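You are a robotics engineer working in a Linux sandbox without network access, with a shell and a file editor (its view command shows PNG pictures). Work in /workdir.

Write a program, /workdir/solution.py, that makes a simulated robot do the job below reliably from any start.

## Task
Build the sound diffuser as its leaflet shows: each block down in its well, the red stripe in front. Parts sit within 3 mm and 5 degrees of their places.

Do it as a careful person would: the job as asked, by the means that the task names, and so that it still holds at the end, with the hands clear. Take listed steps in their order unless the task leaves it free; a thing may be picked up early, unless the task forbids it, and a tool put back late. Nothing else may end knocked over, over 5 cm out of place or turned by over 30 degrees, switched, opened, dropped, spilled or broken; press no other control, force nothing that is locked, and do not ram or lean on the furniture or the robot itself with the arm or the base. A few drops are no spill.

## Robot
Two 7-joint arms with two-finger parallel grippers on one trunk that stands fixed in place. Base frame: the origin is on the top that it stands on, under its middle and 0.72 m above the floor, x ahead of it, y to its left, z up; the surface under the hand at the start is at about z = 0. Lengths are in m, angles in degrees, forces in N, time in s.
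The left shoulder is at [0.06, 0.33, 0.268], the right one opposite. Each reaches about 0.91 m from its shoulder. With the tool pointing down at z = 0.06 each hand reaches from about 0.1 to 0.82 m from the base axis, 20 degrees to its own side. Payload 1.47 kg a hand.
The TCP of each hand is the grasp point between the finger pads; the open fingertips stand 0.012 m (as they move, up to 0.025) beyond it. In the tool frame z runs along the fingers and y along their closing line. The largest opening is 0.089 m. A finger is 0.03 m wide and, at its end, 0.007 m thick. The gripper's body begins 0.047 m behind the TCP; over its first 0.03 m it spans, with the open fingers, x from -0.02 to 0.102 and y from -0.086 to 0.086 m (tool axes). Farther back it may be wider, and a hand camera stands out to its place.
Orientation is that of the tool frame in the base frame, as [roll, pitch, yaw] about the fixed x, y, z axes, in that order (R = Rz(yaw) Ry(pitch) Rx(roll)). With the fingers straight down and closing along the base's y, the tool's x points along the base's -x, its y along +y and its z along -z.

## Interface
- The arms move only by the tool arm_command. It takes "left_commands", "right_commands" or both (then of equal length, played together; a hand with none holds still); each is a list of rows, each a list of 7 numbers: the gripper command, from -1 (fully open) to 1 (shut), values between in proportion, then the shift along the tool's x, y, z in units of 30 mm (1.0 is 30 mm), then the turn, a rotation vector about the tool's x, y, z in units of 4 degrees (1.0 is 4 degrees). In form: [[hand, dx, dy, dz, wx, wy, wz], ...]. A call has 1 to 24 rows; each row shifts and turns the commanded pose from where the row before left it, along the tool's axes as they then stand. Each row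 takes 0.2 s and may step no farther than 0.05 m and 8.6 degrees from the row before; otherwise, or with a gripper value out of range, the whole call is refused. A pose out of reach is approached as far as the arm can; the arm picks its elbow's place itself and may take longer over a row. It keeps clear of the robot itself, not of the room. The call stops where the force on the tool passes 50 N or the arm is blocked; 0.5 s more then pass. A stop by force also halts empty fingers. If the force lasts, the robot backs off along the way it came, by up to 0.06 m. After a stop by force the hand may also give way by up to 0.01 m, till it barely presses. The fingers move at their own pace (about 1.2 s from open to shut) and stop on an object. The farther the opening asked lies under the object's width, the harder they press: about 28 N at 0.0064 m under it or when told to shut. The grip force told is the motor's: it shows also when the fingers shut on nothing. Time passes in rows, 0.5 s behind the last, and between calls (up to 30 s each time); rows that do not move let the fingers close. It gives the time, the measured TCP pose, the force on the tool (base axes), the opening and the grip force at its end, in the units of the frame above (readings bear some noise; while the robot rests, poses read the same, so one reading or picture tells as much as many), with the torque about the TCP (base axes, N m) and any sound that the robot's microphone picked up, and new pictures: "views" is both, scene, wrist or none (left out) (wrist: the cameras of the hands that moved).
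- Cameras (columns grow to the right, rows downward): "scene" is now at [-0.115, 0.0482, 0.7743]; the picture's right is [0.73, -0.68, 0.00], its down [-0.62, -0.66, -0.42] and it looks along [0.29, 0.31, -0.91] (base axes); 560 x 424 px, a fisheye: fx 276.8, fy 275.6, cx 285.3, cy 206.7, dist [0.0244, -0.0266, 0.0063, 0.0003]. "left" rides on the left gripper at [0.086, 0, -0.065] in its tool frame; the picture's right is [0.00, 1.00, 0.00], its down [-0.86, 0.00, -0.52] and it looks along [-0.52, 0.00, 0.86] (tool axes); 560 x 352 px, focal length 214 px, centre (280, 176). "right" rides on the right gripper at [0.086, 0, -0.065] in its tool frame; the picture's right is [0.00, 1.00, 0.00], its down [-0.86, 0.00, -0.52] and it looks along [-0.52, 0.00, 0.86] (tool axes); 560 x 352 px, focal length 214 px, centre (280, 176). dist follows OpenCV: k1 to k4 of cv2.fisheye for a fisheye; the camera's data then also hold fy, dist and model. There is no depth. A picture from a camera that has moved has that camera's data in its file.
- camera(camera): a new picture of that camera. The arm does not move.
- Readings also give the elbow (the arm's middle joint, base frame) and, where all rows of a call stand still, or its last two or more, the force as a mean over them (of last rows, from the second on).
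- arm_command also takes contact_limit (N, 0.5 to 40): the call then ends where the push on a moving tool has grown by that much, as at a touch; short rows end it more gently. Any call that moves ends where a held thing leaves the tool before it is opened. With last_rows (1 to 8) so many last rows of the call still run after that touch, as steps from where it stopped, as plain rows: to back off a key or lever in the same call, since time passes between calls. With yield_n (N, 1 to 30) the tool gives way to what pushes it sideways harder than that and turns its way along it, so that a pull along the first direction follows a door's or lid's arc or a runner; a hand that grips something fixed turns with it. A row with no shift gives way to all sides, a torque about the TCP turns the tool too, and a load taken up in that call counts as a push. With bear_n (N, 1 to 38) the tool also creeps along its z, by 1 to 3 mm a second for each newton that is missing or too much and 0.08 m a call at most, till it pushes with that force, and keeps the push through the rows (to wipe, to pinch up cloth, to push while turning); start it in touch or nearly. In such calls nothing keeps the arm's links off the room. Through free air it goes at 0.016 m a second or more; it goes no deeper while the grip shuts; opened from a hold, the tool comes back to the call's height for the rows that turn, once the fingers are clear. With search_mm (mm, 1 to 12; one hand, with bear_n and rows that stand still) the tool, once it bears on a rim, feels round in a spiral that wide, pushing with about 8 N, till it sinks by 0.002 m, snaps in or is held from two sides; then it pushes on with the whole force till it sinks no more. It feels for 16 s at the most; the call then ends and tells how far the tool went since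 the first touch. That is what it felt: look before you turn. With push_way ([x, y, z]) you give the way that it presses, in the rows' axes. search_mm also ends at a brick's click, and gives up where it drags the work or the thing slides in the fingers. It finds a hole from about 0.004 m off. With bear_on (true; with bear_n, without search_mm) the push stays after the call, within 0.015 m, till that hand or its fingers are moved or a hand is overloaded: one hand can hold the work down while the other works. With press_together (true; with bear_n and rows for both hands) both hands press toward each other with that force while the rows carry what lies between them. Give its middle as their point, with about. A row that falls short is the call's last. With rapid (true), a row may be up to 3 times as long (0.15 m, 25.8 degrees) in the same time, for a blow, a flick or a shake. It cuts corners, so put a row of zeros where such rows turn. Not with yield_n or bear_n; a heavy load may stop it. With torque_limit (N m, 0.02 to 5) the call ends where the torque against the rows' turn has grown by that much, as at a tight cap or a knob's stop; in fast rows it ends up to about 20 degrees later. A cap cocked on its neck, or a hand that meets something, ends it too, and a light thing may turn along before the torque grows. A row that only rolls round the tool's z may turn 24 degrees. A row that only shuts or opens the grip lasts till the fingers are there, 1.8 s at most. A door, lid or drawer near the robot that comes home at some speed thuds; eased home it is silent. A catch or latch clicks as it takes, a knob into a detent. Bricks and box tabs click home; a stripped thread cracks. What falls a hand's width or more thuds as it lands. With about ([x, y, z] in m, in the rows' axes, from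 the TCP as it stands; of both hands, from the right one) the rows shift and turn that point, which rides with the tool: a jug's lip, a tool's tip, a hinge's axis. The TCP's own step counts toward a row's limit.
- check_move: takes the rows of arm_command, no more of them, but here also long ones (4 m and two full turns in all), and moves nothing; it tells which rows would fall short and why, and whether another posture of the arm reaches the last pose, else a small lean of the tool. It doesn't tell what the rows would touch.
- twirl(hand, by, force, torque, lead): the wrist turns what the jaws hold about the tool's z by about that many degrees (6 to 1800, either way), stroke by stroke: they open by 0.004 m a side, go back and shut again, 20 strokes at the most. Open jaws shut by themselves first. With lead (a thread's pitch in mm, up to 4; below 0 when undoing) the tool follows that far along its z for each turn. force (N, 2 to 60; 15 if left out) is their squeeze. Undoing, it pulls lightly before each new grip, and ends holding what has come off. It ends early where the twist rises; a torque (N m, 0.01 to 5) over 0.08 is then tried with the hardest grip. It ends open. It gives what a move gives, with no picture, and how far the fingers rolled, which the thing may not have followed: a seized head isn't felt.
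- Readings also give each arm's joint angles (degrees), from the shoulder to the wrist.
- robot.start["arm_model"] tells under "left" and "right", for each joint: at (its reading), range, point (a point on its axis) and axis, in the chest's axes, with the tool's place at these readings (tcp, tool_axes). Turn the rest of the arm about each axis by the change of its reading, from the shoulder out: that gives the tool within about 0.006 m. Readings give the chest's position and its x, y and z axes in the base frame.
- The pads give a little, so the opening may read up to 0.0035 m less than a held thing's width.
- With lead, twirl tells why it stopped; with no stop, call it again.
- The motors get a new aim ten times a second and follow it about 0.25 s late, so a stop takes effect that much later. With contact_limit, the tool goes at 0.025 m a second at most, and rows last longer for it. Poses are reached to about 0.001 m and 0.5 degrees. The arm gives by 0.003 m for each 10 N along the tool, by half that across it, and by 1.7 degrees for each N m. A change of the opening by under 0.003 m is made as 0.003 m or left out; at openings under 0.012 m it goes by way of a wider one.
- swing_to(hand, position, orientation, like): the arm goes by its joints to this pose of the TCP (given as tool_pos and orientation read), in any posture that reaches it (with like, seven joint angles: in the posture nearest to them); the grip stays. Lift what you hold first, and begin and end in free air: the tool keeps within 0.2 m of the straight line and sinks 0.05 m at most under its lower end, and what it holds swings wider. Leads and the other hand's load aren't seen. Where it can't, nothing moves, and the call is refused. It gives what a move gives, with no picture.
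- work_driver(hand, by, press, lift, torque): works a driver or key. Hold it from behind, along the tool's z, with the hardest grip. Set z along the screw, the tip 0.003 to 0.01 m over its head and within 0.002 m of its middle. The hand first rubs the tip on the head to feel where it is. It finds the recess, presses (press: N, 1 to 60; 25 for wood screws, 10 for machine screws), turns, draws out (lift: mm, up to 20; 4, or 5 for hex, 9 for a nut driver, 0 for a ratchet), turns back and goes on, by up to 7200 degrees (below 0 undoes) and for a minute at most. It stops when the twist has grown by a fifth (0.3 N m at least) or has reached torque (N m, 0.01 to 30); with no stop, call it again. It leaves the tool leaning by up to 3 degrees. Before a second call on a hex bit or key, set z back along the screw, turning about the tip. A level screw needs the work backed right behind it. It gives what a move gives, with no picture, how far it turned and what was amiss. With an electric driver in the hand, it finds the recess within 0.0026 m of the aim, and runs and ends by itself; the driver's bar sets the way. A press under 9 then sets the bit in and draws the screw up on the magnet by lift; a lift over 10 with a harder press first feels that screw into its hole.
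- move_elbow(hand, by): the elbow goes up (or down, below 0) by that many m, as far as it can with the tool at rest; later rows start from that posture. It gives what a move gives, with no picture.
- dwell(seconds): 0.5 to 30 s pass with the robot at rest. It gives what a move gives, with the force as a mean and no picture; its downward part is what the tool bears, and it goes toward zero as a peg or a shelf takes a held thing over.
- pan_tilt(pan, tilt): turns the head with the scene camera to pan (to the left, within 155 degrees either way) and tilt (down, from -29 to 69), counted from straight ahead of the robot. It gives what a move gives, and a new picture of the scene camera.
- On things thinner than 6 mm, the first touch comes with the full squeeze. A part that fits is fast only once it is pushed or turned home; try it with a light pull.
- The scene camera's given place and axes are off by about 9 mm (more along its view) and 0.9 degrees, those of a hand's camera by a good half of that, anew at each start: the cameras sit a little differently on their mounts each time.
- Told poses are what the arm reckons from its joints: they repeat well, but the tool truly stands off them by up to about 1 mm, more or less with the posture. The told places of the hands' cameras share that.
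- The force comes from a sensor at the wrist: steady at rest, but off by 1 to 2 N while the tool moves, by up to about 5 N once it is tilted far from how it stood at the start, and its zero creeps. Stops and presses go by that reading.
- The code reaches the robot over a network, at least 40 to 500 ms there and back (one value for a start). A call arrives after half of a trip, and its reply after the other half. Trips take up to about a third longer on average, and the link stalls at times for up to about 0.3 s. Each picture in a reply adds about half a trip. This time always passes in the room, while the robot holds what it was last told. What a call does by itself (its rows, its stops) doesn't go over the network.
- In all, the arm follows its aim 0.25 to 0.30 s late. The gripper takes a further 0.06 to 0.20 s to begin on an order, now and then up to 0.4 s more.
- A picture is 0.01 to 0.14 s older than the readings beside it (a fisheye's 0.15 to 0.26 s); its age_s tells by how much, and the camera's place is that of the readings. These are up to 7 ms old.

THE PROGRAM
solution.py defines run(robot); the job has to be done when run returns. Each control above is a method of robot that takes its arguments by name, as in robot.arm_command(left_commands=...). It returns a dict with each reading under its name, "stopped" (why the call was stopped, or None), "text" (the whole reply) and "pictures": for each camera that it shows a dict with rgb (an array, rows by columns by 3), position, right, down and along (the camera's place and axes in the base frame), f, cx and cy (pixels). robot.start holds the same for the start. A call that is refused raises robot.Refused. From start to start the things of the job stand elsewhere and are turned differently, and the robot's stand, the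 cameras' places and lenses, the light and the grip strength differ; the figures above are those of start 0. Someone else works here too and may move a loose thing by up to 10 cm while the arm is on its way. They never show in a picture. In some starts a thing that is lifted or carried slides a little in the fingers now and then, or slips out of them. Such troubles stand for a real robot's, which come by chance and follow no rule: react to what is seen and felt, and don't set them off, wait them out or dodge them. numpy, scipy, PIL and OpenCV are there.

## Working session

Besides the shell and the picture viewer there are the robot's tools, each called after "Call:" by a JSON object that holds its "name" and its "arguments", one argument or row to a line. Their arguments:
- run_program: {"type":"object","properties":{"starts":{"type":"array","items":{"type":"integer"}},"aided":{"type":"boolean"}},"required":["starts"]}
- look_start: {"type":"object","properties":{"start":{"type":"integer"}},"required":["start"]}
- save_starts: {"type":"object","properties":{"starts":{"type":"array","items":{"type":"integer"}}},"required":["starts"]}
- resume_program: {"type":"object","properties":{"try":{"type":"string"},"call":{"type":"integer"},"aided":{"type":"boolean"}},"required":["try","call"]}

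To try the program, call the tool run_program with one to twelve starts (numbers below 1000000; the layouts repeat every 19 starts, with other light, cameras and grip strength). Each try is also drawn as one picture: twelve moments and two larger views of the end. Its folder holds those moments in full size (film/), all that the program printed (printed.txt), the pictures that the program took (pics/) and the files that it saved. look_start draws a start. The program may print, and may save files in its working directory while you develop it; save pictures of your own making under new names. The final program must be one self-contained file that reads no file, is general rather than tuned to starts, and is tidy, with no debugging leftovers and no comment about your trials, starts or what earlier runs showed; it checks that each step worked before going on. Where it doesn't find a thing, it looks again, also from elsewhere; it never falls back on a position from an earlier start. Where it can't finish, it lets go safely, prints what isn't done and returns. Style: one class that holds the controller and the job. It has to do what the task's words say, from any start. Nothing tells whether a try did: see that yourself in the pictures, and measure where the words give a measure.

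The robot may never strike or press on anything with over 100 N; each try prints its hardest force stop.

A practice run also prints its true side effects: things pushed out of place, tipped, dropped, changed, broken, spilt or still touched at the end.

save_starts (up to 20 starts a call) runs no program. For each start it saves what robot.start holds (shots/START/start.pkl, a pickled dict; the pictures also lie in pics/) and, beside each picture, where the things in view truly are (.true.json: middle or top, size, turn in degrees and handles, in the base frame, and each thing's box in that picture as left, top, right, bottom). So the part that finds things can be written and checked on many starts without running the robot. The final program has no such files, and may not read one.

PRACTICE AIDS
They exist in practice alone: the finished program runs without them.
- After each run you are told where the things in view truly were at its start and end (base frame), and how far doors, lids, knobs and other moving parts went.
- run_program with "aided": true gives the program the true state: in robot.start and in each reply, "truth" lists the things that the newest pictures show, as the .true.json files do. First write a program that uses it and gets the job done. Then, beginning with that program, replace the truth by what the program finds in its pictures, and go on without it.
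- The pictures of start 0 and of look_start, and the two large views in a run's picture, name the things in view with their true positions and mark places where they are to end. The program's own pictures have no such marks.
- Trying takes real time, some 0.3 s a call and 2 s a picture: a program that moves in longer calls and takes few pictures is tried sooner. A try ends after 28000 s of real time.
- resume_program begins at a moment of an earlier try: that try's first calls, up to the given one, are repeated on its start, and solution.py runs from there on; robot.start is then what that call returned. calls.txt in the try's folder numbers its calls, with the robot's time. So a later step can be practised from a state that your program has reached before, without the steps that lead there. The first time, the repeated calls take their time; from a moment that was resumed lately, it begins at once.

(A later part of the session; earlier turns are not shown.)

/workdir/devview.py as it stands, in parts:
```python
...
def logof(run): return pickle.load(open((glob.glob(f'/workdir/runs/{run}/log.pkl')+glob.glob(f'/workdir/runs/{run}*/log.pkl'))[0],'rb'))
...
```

Call:
{"name": "run_program", "arguments": {
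  "starts": [1004,2084,2044,2018,2039,2026,2062],
  "aided": true
}}

```text
start 1004: the program ran to its end; ended at 763 s after 387 calls; force stops 0; side effects: none; picture: runs/030_start1004/film.png
truly, at the start (base frame, m): diffuser board middle [0.369, -0.432, 0.019], turned -91.0 degrees; white diffuser block middle [0.194, -0.363, 0.015], turned -75.0 degrees; white diffuser block middle [0.166, -0.584, 0.015], turned -75.0 degrees; white diffuser block middle [0.203, -0.299, 0.015], turned -100.0 degrees; white diffuser block middle [0.395, -0.779, 0.015], turned -128.0 degrees; yellow diffuser block middle [0.34, -0.255, 0.026], turned -114.0 degrees; yellow diffuser block middle [0.188, -0.514, 0.026], turned -119.0 degrees; yellow diffuser block middle [0.464, -0.28, 0.026], turned 20.0 degrees; yellow diffuser block middle [0.276, -0.579, 0.026], turned -90.0 degrees; brown diffuser block middle [0.366, -0.17, 0.037], turned -109.0 degrees; brown diffuser block middle [0.46, -0.596, 0.037], turned -94.0 degrees; brown diffuser block middle [0.212, -0.203, 0.037], turned 172.0 degrees; brown diffuser block middle [0.375, -0.694, 0.037], turned 129.0 degrees; teal diffuser block middle [0.458, -0.185, 0.048], turned -100.0 degrees; teal diffuser block middle [0.358, -0.09, 0.048], turned -52.0 degrees; teal diffuser block middle [0.462, -0.68, 0.048], turned -103.0 degrees
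truly, at the end (base frame, m): diffuser board middle [0.369, -0.432, 0.019], turned -91.0 degrees; white diffuser block middle [0.38, -0.41, 0.041], turned 89.0 degrees; white diffuser block middle [0.291, -0.497, 0.041], turned -1.0 degrees; white diffuser block middle [0.337, -0.366, 0.041], turned -1.0 degrees; white diffuser block middle [0.423, -0.455, 0.041], turned 0.0 degrees; yellow diffuser block middle [0.292, -0.409, 0.052], turned 180.0 degrees; yellow diffuser block middle [0.425, -0.367, 0.052], turned -91.0 degrees; yellow diffuser block middle [0.379, -0.498, 0.052], turned 179.0 degrees; yellow diffuser block middle [0.335, -0.453, 0.052], turned 0.0 degrees; brown diffuser block middle [0.423, -0.499, 0.063], turned -1.0 degrees; brown diffuser block middle [0.291, -0.453, 0.063], turned -1.0 degrees; brown diffuser block middle [0.381, -0.366, 0.063], turned 89.0 degrees; brown diffuser block middle [0.336, -0.41, 0.063], turned 180.0 degrees; teal diffuser block middle [0.424, -0.411, 0.074], turned 179.0 degrees; teal diffuser block middle [0.293, -0.365, 0.074], turned -91.0 degrees; teal diffuser block middle [0.379, -0.454, 0.074], turned -91.0 degrees
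Done: all 16 blocks are down in their wells.
cpu 49

start 2084: the program ran to its end; ended at 718 s after 352 calls; force stops 0; side effects: none; picture: runs/030_start2084/film.png
truly, at the start (base frame, m): diffuser board middle [0.476, 0.375, 0.019], turned 93.0 degrees; white diffuser block middle [0.679, 0.288, 0.015], turned 80.0 degrees; white diffuser block middle [0.658, 0.546, 0.015], turned 103.0 degrees; white diffuser block middle [0.574, 0.203, 0.015], turned 55.0 degrees; white diffuser block middle [0.483, 0.698, 0.015], turned 166.0 degrees; yellow diffuser block middle [0.5, 0.227, 0.026], turned -160.0 degrees; yellow diffuser block middle [0.663, 0.417, 0.026], turned 80.0 degrees; yellow diffuser block middle [0.395, 0.23, 0.026], turned 78.0 degrees; yellow diffuser block middle [0.504, 0.533, 0.026], turned 121.0 degrees; brown diffuser block middle [0.503, 0.136, 0.037], turned 87.0 degrees; brown diffuser block middle [0.387, 0.532, 0.037], turned 68.0 degrees; brown diffuser block middle [0.689, 0.164, 0.037], turned 95.0 degrees; brown diffuser block middle [0.521, 0.608, 0.037], turned 94.0 degrees; teal diffuser block middle [0.436, 0.149, 0.048], turned 95.0 degrees; teal diffuser block middle [0.52, 0.026, 0.048], turned 94.0 degrees; teal diffuser block middle [0.378, 0.613, 0.048], turned 103.0 degrees
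truly, at the end (base frame, m): diffuser board middle [0.477, 0.375, 0.019], turned 93.0 degrees; white diffuser block middle [0.514, 0.31, 0.041], turned 93.0 degrees; white diffuser block middle [0.467, 0.352, 0.041], turned 93.0 degrees; white diffuser block middle [0.422, 0.394, 0.041], turned 93.0 degrees; white diffuser block middle [0.551, 0.444, 0.041], turned 93.0 degrees; yellow diffuser block middle [0.464, 0.44, 0.052], turned -177.0 degrees; yellow diffuser block middle [0.509, 0.398, 0.052], turned 3.0 degrees; yellow diffuser block middle [0.426, 0.306, 0.052], turned 92.0 degrees; yellow diffuser block middle [0.556, 0.356, 0.052], turned 93.0 degrees; brown diffuser block middle [0.47, 0.308, 0.063], turned 93.0 degrees; brown diffuser block middle [0.42, 0.437, 0.063], turned 3.0 degrees; brown diffuser block middle [0.512, 0.354, 0.063], turned -177.0 degrees; brown diffuser block middle [0.554, 0.4, 0.063], turned 3.0 degrees; teal diffuser block middle [0.508, 0.442, 0.074], turned 92.0 degrees; teal diffuser block middle [0.466, 0.396, 0.074], turned 93.0 degrees; teal diffuser block middle [0.424, 0.35, 0.074], turned 93.0 degrees
Trying again: the fingers did not close on the block.
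Done: all 16 blocks are down in their wells.
cpu 40

start 2044: the program ran to its end; ended at 645 s after 349 calls; force stops 0; side effects: none; picture: runs/030_start2044/film.png
truly, at the start (base frame, m): diffuser board middle [0.475, 0.362, 0.019], turned 90.0 degrees; white diffuser block middle [0.513, 0.177, 0.015], turned -67.0 degrees; white diffuser block middle [0.716, 0.563, 0.015], turned 121.0 degrees; white diffuser block middle [0.602, 0.165, 0.015], turned 0.0 degrees; white diffuser block middle [0.638, 0.717, 0.015], turned 110.0 degrees; yellow diffuser block middle [0.636, 0.286, 0.026], turned 171.0 degrees; yellow diffuser block middle [0.707, 0.414, 0.026], turned 97.0 degrees; yellow diffuser block middle [0.4, 0.219, 0.026], turned 84.0 degrees; yellow diffuser block middle [0.576, 0.515, 0.026], turned 91.0 degrees; brown diffuser block middle [0.499, 0.109, 0.037], turned 70.0 degrees; brown diffuser block middle [0.39, 0.522, 0.037], turned -50.0 degrees; brown diffuser block middle [0.669, 0.119, 0.037], turned 94.0 degrees; brown diffuser block middle [0.51, 0.609, 0.037], turned 69.0 degrees; teal diffuser block middle [0.4, 0.143, 0.048], turned -21.0 degrees; teal diffuser block middle [0.491, 0.007, 0.048], turned 98.0 degrees; teal diffuser block middle [0.429, 0.651, 0.048], turned 93.0 degrees
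truly, at the end (base frame, m): diffuser board middle [0.475, 0.362, 0.019], turned 90.0 degrees; white diffuser block middle [0.422, 0.384, 0.041], turned 0.0 degrees; white diffuser block middle [0.465, 0.34, 0.041], turned 90.0 degrees; white diffuser block middle [0.509, 0.296, 0.041], turned 90.0 degrees; white diffuser block middle [0.554, 0.428, 0.041], turned 0.0 degrees; yellow diffuser block middle [0.466, 0.428, 0.052], turned 90.0 degrees; yellow diffuser block middle [0.509, 0.384, 0.052], turned 0.0 degrees; yellow diffuser block middle [0.421, 0.295, 0.052], turned 90.0 degrees; yellow diffuser block middle [0.554, 0.339, 0.052], turned 90.0 degrees; brown diffuser block middle [0.465, 0.296, 0.063], turned 180.0 degrees; brown diffuser block middle [0.422, 0.428, 0.063], turned -90.0 degrees; brown diffuser block middle [0.51, 0.34, 0.063], turned -180.0 degrees; brown diffuser block middle [0.553, 0.384, 0.063], turned 0.0 degrees; teal diffuser block middle [0.51, 0.428, 0.074], turned 0.0 degrees; teal diffuser block middle [0.465, 0.384, 0.074], turned 90.0 degrees; teal diffuser block middle [0.421, 0.34, 0.074], turned 90.0 degrees
Trying again: the fingers did not close on the block.
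Done: all 16 blocks are down in their wells.
cpu 30

start 2018: the program ran to its end; ended at 743 s after 407 calls; force stops 0; side effects: none; picture: runs/030_start2018/film.png
truly, at the start (base frame, m): diffuser board middle [0.458, 0.38, 0.019], turned 90.0 degrees; white diffuser block middle [0.677, 0.284, 0.015], turned 78.0 degrees; white diffuser block middle [0.642, 0.597, 0.015], turned 103.0 degrees; white diffuser block middle [0.586, 0.173, 0.015], turned 98.0 degrees; white diffuser block middle [0.506, 0.671, 0.015], turned 84.0 degrees; yellow diffuser block middle [0.504, 0.182, 0.026], turned -148.0 degrees; yellow diffuser block middle [0.684, 0.417, 0.026], turned -173.0 degrees; yellow diffuser block middle [0.403, 0.229, 0.026], turned 76.0 degrees; yellow diffuser block middle [0.517, 0.542, 0.026], turned 112.0 degrees; brown diffuser block middle [0.489, 0.107, 0.037], turned 112.0 degrees; brown diffuser block middle [0.43, 0.538, 0.037], turned 94.0 degrees; brown diffuser block middle [0.628, 0.045, 0.037], turned 71.0 degrees; brown diffuser block middle [0.5, 0.605, 0.037], turned 90.0 degrees; teal diffuser block middle [0.397, 0.139, 0.048], turned -55.0 degrees; teal diffuser block middle [0.475, 0.031, 0.048], turned 84.0 degrees; teal diffuser block middle [0.439, 0.637, 0.048], turned 93.0 degrees
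truly, at the end (base frame, m): diffuser board middle [0.458, 0.38, 0.019], turned 90.0 degrees; white diffuser block middle [0.448, 0.358, 0.041], turned 90.0 degrees; white diffuser block middle [0.536, 0.445, 0.041], turned -90.0 degrees; white diffuser block middle [0.404, 0.402, 0.041], turned 90.0 degrees; white diffuser block middle [0.492, 0.314, 0.041], turned 90.0 degrees; yellow diffuser block middle [0.448, 0.446, 0.052], turned 180.0 degrees; yellow diffuser block middle [0.536, 0.358, 0.052], turned -90.0 degrees; yellow diffuser block middle [0.404, 0.314, 0.052], turned 90.0 degrees; yellow diffuser block middle [0.492, 0.402, 0.052], turned 90.0 degrees; brown diffuser block middle [0.404, 0.446, 0.063], turned -180.0 degrees; brown diffuser block middle [0.537, 0.402, 0.063], turned -90.0 degrees; brown diffuser block middle [0.492, 0.358, 0.063], turned -180.0 degrees; brown diffuser block middle [0.448, 0.314, 0.063], turned 90.0 degrees; teal diffuser block middle [0.404, 0.358, 0.074], turned -90.0 degrees; teal diffuser block middle [0.448, 0.402, 0.074], turned 90.0 degrees; teal diffuser block middle [0.492, 0.446, 0.074], turned -90.0 degrees
Trying again: stopped in row 6 (left hand): the held thing left the tool; the commanded pose is now the measured one.
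Trying again: stopped in row 3 (left hand): the held thing left the tool; the commanded pose is now the measured one.
Done: all 16 blocks are down in their wells.
cpu 48

start 2039: the program ran to its end; ended at 701 s after 335 calls; force stops 0; side effects: none; picture: runs/030_start2039/film.png
truly, at the start (base frame, m): diffuser board middle [0.383, -0.44, 0.019], turned -94.0 degrees; white diffuser block middle [0.182, -0.295, 0.015], turned -81.0 degrees; white diffuser block middle [0.175, -0.58, 0.015], turned -56.0 degrees; white diffuser block middle [0.262, -0.19, 0.015], turned -94.0 degrees; white diffuser block middle [0.265, -0.703, 0.015], turned -75.0 degrees; yellow diffuser block middle [0.377, -0.266, 0.026], turned -90.0 degrees; yellow diffuser block middle [0.18, -0.471, 0.026], turned -105.0 degrees; yellow diffuser block middle [0.467, -0.285, 0.026], turned -81.0 degrees; yellow diffuser block middle [0.331, -0.611, 0.026], turned -77.0 degrees; brown diffuser block middle [0.363, -0.177, 0.037], turned -101.0 degrees; brown diffuser block middle [0.426, -0.588, 0.037], turned -78.0 degrees; brown diffuser block middle [0.174, -0.153, 0.037], turned -82.0 degrees; brown diffuser block middle [0.372, -0.69, 0.037], turned -67.0 degrees; teal diffuser block middle [0.435, -0.207, 0.048], turned -100.0 degrees; teal diffuser block middle [0.339, -0.072, 0.048], turned -97.0 degrees; teal diffuser block middle [0.44, -0.657, 0.048], turned -66.0 degrees
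truly, at the end (base frame, m): diffuser board middle [0.383, -0.44, 0.019], turned -94.0 degrees; white diffuser block middle [0.436, -0.466, 0.041], turned -93.0 degrees; white diffuser block middle [0.301, -0.501, 0.041], turned -3.0 degrees; white diffuser block middle [0.354, -0.372, 0.041], turned 176.0 degrees; white diffuser block middle [0.395, -0.419, 0.041], turned -4.0 degrees; yellow diffuser block middle [0.307, -0.413, 0.052], turned -4.0 degrees; yellow diffuser block middle [0.441, -0.378, 0.052], turned -94.0 degrees; yellow diffuser block middle [0.389, -0.506, 0.052], turned 86.0 degrees; yellow diffuser block middle [0.348, -0.46, 0.052], turned -3.0 degrees; brown diffuser block middle [0.433, -0.509, 0.063], turned 86.0 degrees; brown diffuser block middle [0.304, -0.457, 0.063], turned -4.0 degrees; brown diffuser block middle [0.397, -0.375, 0.063], turned 176.0 degrees; brown diffuser block middle [0.351, -0.416, 0.063], turned -93.0 degrees; teal diffuser block middle [0.345, -0.504, 0.074], turned -94.0 degrees; teal diffuser block middle [0.31, -0.37, 0.074], turned 176.0 degrees; teal diffuser block middle [0.392, -0.463, 0.074], turned -3.0 degrees
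Done: all 16 blocks are down in their wells.
cpu 32

start 2026: the program ran to its end; ended at 361 s after 176 calls; force stops 0; side effects: none; picture: runs/030_start2026/film.png
truly, at the start (base frame, m): diffuser board middle [0.337, -0.422, 0.019], turned -87.0 degrees; white diffuser block middle [0.208, -0.277, 0.015], turned -86.0 degrees; white diffuser block middle [0.184, -0.626, 0.015], turned -83.0 degrees; white diffuser block middle [0.276, -0.254, 0.015], turned 96.0 degrees; white diffuser block middle [0.214, -0.69, 0.015], turned -63.0 degrees; yellow diffuser block middle [0.336, -0.264, 0.026], turned -96.0 degrees; yellow diffuser block middle [0.281, -0.582, 0.026], turned 38.0 degrees; yellow diffuser block middle [0.431, -0.263, 0.026], turned 105.0 degrees; yellow diffuser block middle [0.373, -0.606, 0.026], turned -107.0 degrees; brown diffuser block middle [0.416, -0.153, 0.037], turned -97.0 degrees; brown diffuser block middle [0.441, -0.617, 0.037], turned -90.0 degrees; brown diffuser block middle [0.233, -0.133, 0.037], turned -127.0 degrees; brown diffuser block middle [0.342, -0.68, 0.037], turned -25.0 degrees; teal diffuser block middle [0.503, -0.186, 0.048], turned -99.0 degrees; teal diffuser block middle [0.354, -0.134, 0.048], turned -86.0 degrees; teal diffuser block middle [0.417, -0.696, 0.048], turned -141.0 degrees
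truly, at the end (base frame, m): diffuser board middle [0.337, -0.422, 0.019], turned -87.0 degrees; white diffuser block middle [0.208, -0.277, 0.015], turned -86.0 degrees; white diffuser block middle [0.301, -0.357, 0.041], turned 3.0 degrees; yellow diffuser block middle [0.336, -0.264, 0.026], turned -96.0 degrees; yellow diffuser block middle [0.281, -0.582, 0.026], turned 38.0 degrees; yellow diffuser block middle [0.431, -0.263, 0.026], turned 105.0 degrees; yellow diffuser block middle [0.373, -0.606, 0.026], turned -107.0 degrees; brown diffuser block middle [0.416, -0.153, 0.037], turned -97.0 degrees; brown diffuser block middle [0.441, -0.617, 0.037], turned -90.0 degrees; brown diffuser block middle [0.233, -0.133, 0.037], turned -127.0 degrees; brown diffuser block middle [0.342, -0.68, 0.037], turned -25.0 degrees; teal diffuser block middle [0.503, -0.186, 0.048], turned -99.0 degrees; teal diffuser block middle [0.354, -0.134, 0.048], turned -86.0 degrees; teal diffuser block middle [0.417, -0.696, 0.048], turned -141.0 degrees; teal diffuser block middle [0.507, -0.101, 0.048], turned -73.0 degrees; diffuser leaflet middle [0.591, -0.485, 0.133], turned -86.0 degrees
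Trying again: the arm fell short of its goal.
Trying again: the arm fell short of its goal.
Trying again: the arm fell short of its goal.
Trying again: the arm fell short of its goal.
Trying again: the arm fell short of its goal.
Trying again: the arm fell short of its goal.
Trying again: the arm fell short of its goal.
Trying again: the arm fell short of its goal.
Trying again: the arm fell short of its goal.
Trying again: the arm fell short of its goal.
Trying again: the arm fell short of its goal.
Trying again: the arm fell short of its goal.
Trying again: the arm fell short of its goal.
Not done: 3 white, 4 yellow, 4 brown, 4 teal blocks are not in their wells.
cpu 115

start 2062: the program ran to its end; ended at 951 s after 416 calls; force stops 0; side effects: none; picture: runs/030_start2062/film.png
truly, at the start (base frame, m): diffuser board middle [0.506, 0.365, 0.019], turned -92.0 degrees; white diffuser block middle [0.671, 0.327, 0.015], turned 130.0 degrees; white diffuser block middle [0.641, 0.585, 0.015], turned 73.0 degrees; white diffuser block middle [0.593, 0.203, 0.015], turned 61.0 degrees; white diffuser block middle [0.687, 0.655, 0.015], turned -89.0 degrees; yellow diffuser block middle [0.505, 0.225, 0.026], turned 90.0 degrees; yellow diffuser block middle [0.557, 0.547, 0.026], turned 13.0 degrees; yellow diffuser block middle [0.42, 0.22, 0.026], turned 95.0 degrees; yellow diffuser block middle [0.482, 0.545, 0.026], turned -84.0 degrees; brown diffuser block middle [0.51, 0.138, 0.037], turned 99.0 degrees; brown diffuser block middle [0.409, 0.512, 0.037], turned 87.0 degrees; brown diffuser block middle [0.616, 0.077, 0.037], turned 73.0 degrees; brown diffuser block middle [0.515, 0.652, 0.037], turned 78.0 degrees; teal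 diffuser block middle [0.438, 0.145, 0.048], turned 83.0 degrees; teal diffuser block middle [0.491, 0.071, 0.048], turned 103.0 degrees; teal diffuser block middle [0.348, 0.641, 0.048], turned 117.0 degrees
truly, at the end (base frame, m): diffuser board middle [0.506, 0.366, 0.019], turned -92.0 degrees; white diffuser block middle [0.474, 0.433, 0.041], turned -2.0 degrees; white diffuser block middle [0.559, 0.342, 0.041], turned 89.0 degrees; white diffuser block middle [0.425, 0.302, 0.041], turned 88.0 degrees; white diffuser block middle [0.517, 0.387, 0.041], turned -92.0 degrees; yellow diffuser block middle [0.562, 0.43, 0.052], turned 88.0 degrees; yellow diffuser block middle [0.471, 0.345, 0.052], turned -2.0 degrees; yellow diffuser block middle [0.514, 0.299, 0.052], turned 88.0 degrees; yellow diffuser block middle [0.428, 0.39, 0.052], turned -92.0 degrees; brown diffuser block middle [0.472, 0.389, 0.063], turned 88.0 degrees; brown diffuser block middle [0.518, 0.431, 0.063], turned -1.0 degrees; brown diffuser block middle [0.427, 0.346, 0.063], turned 89.0 degrees; brown diffuser block middle [0.557, 0.298, 0.063], turned -2.0 degrees; teal diffuser block middle [0.47, 0.3, 0.074], turned 178.0 degrees; teal diffuser block middle [0.561, 0.386, 0.074], turned 178.0 degrees; teal diffuser block middle [0.515, 0.343, 0.074], turned -92.0 degrees
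Trying again: the fingers did not close on the block.
Trying again: stopped in row 1 (left hand): the held thing left the tool; the commanded pose is now the measured one.
Trying again: stopped in row 4 (left hand): the held thing left the tool; the commanded pose is now the measured one.
Done: all 16 blocks are down in their wells.
cpu 35
```

```bash
cd /workdir; grep -v "\] board\|\] held" runs/030_start2026/notes.txt | sed -n 5,22p | cut -c1-140; python3 - <<'EOF'
from devview import *
L=logof('030_start2026'); t0=float([l for l in open('runs/030_start2026/notes.txt') if 'TROUBLE' in l][0][1:].split(']')[0]); n=0
for i,(name,k,r) in enumerate(L):
    if isinstance(r,str): print(i,name,'REFUSED',r[:200]); continue
    if 'right_joint angles' in r and t0-22<r['time_s']<t0+22: print(i,name[:5],r['time_s'],len((k or {}).get('right_commands',[])),np.round(r['right_tool_pos'],3),np.round(r['right_orientation']),np.round(r['right_joint angles']),r['right_opening'])
print(L[0][2]['arm_model']['right']['range'])
EOF
```

```text
[100] swing [-17 -30  21 129  10  79  23] [  9 -28   0 130   0  78  33] 1.6 s None
[108] swing [ 43  21  26  79  -9  82 -51] [ 62  19   2  79   0  82 -56] 1.5 s None
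[189] swing [ 74  28 -27  69  13  86 124] [ 56  26   0  69   0  85 130] 1.6 s None
[190] LEAFLET [ 0.501 -0.501]
[201] swing [ 48  31  27  90 -15  63   6] [69 28  2 90  0 62 -3] 1.6 s None
[206] survey  views 18 count 16
[244] approach white at [ 0.2766 -0.2514  0.015 ] moved 3.2 lean 7 heading 76
[244] take [ 0.     0.     1.     0.     0.011 -0.122] 0.024 cost -0.58
[268] push (0, 1) 0 False high -0.7 off [-1.  -0.7] F [-1.5, -1.3, 2.5] 
[270] push (0, 1) 1 False high -0.7 off [-1.  -0.8] F [-2.1, 0.9, 7.9] 
[280] approach white at [ 0.2091 -0.2775  0.015 ] moved 2.5 lean 0 heading -12
[280] take [-0.     0.     1.     0.     0.014  0.   ] 0.024 cost -0.82
[280] not in reach
[287] approach white at [ 0.209  -0.2782  0.015 ] moved 0.7 lean 0 heading -101
[287] take [0.    0.    1.    0.    0.014 0.   ] 0.01 cost -0.47
[287] not in reach
[294] approach white at [ 0.2096 -0.2758  0.015 ] moved 2.5 lean 0 heading 79
[294] take [0.    0.    1.    0.    0.014 0.   ] 0.01 cost -0.47
118 arm_c 280.4 0 [ 0.332 -0.516  0.36 ] [-180.   -0. -126.] [-34. -28.   0. 122.  -0.  86.  91.] 0.0889
120 arm_c 284.5 0 [ 0.332 -0.516  0.36 ] [-180.   -0. -126.] [-34. -28.   0. 122.  -0.  86.  91.] 0.0889
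121 arm_c 285.6 0 [ 0.332 -0.516  0.36 ] [-180.   -0. -126.] [-34. -28.   0. 122.  -0.  86.  91.] 0.0889
122 arm_c 286.6 0 [ 0.332 -0.516  0.36 ] [-180.   -0. -126.] [-34. -28.   0. 122.  -0.  86.  91.] 0.0889
124 arm_c 291.1 0 [ 0.332 -0.516  0.36 ] [-180.   -0. -126.] [-34. -28.   0. 122.  -0.  86.  91.] 0.0889
125 arm_c 292.6 0 [ 0.332 -0.516  0.36 ] [-180.   -0. -126.] [-34. -28.   0. 122.  -0.  86.  91.] 0.0889
126 arm_c 293.7 0 [ 0.332 -0.516  0.36 ] [-180.   -0. -126.] [-34. -28.   0. 122.  -0.  86.  91.] 0.0889
128 arm_c 297.6 0 [ 0.332 -0.516  0.36 ] [-180.   -0. -126.] [-34. -28.   0. 122.  -0.  86.  91.] 0.0889
129 arm_c 298.7 0 [ 0.332 -0.516  0.36 ] [-180.   -0. -126.] [-34. -28.   0. 122.  -0.  86.  91.] 0.0889
130 arm_c 299.7 0 [ 0.332 -0.516  0.36 ] [-180.   -0. -126.] [-34. -28.   0. 122.  -0.  86.  91.] 0.0889
131 arm_c 301.8 0 [ 0.332 -0.516  0.36 ] [-180.   -0. -126.] [-34. -28.   0. 122.  -0.  86.  91.] 0.0889
132 arm_c 304.0 0 [ 0.332 -0.516  0.36 ] [-180.   -0. -126.] [-34. -28.   0. 122.  -0.  86.  91.] 0.0889
133 arm_c 306.4 0 [ 0.332 -0.516  0.36 ] [-180.   -0. -126.] [-34. -28.   0. 122.  -0.  86.  91.] 0.0889
134 arm_c 308.7 0 [ 0.332 -0.516  0.36 ] [-180.   -0. -126.] [-34. -28.   0. 122.  -0.  86.  91.] 0.0889
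135 arm_c 311.1 0 [ 0.332 -0.516  0.36 ] [-180.   -0. -126.] [-34. -28.   0. 122.  -0.  86.  91.] 0.0889
136 arm_c 313.4 0 [ 0.332 -0.516  0.36 ] [-180.   -0. -126.] [-34. -28.   0. 122.  -0.  86.  91.] 0.0889
137 arm_c 314.9 0 [ 0.332 -0.516  0.36 ] [-180.   -0. -126.] [-34. -28.   0. 122.  -0.  86.  91.] 0.0889
138 arm_c 317.1 0 [ 0.332 -0.516  0.36 ] [-180.   -0. -126.] [-34. -28.   0. 122.  -0.  86.  91.] 0.0889
139 arm_c 319.2 0 [ 0.332 -0.516  0.36 ] [-180.   -0. -126.] [-34. -28.   0. 122.  -0.  86.  91.] 0.0889
140 arm_c 320.6 0 [ 0.332 -0.516  0.36 ] [-180.   -0. -126.] [-34. -28.   0. 122.  -0.  86.  91.] 0.0889
[[-175.0, 175.0], [-116.0, 118.0], [-175.0, 175.0], [-3.0, 181.0], [-175.0, 175.0], [-95.0, 178.0], [-175.0, 175.0]]
```

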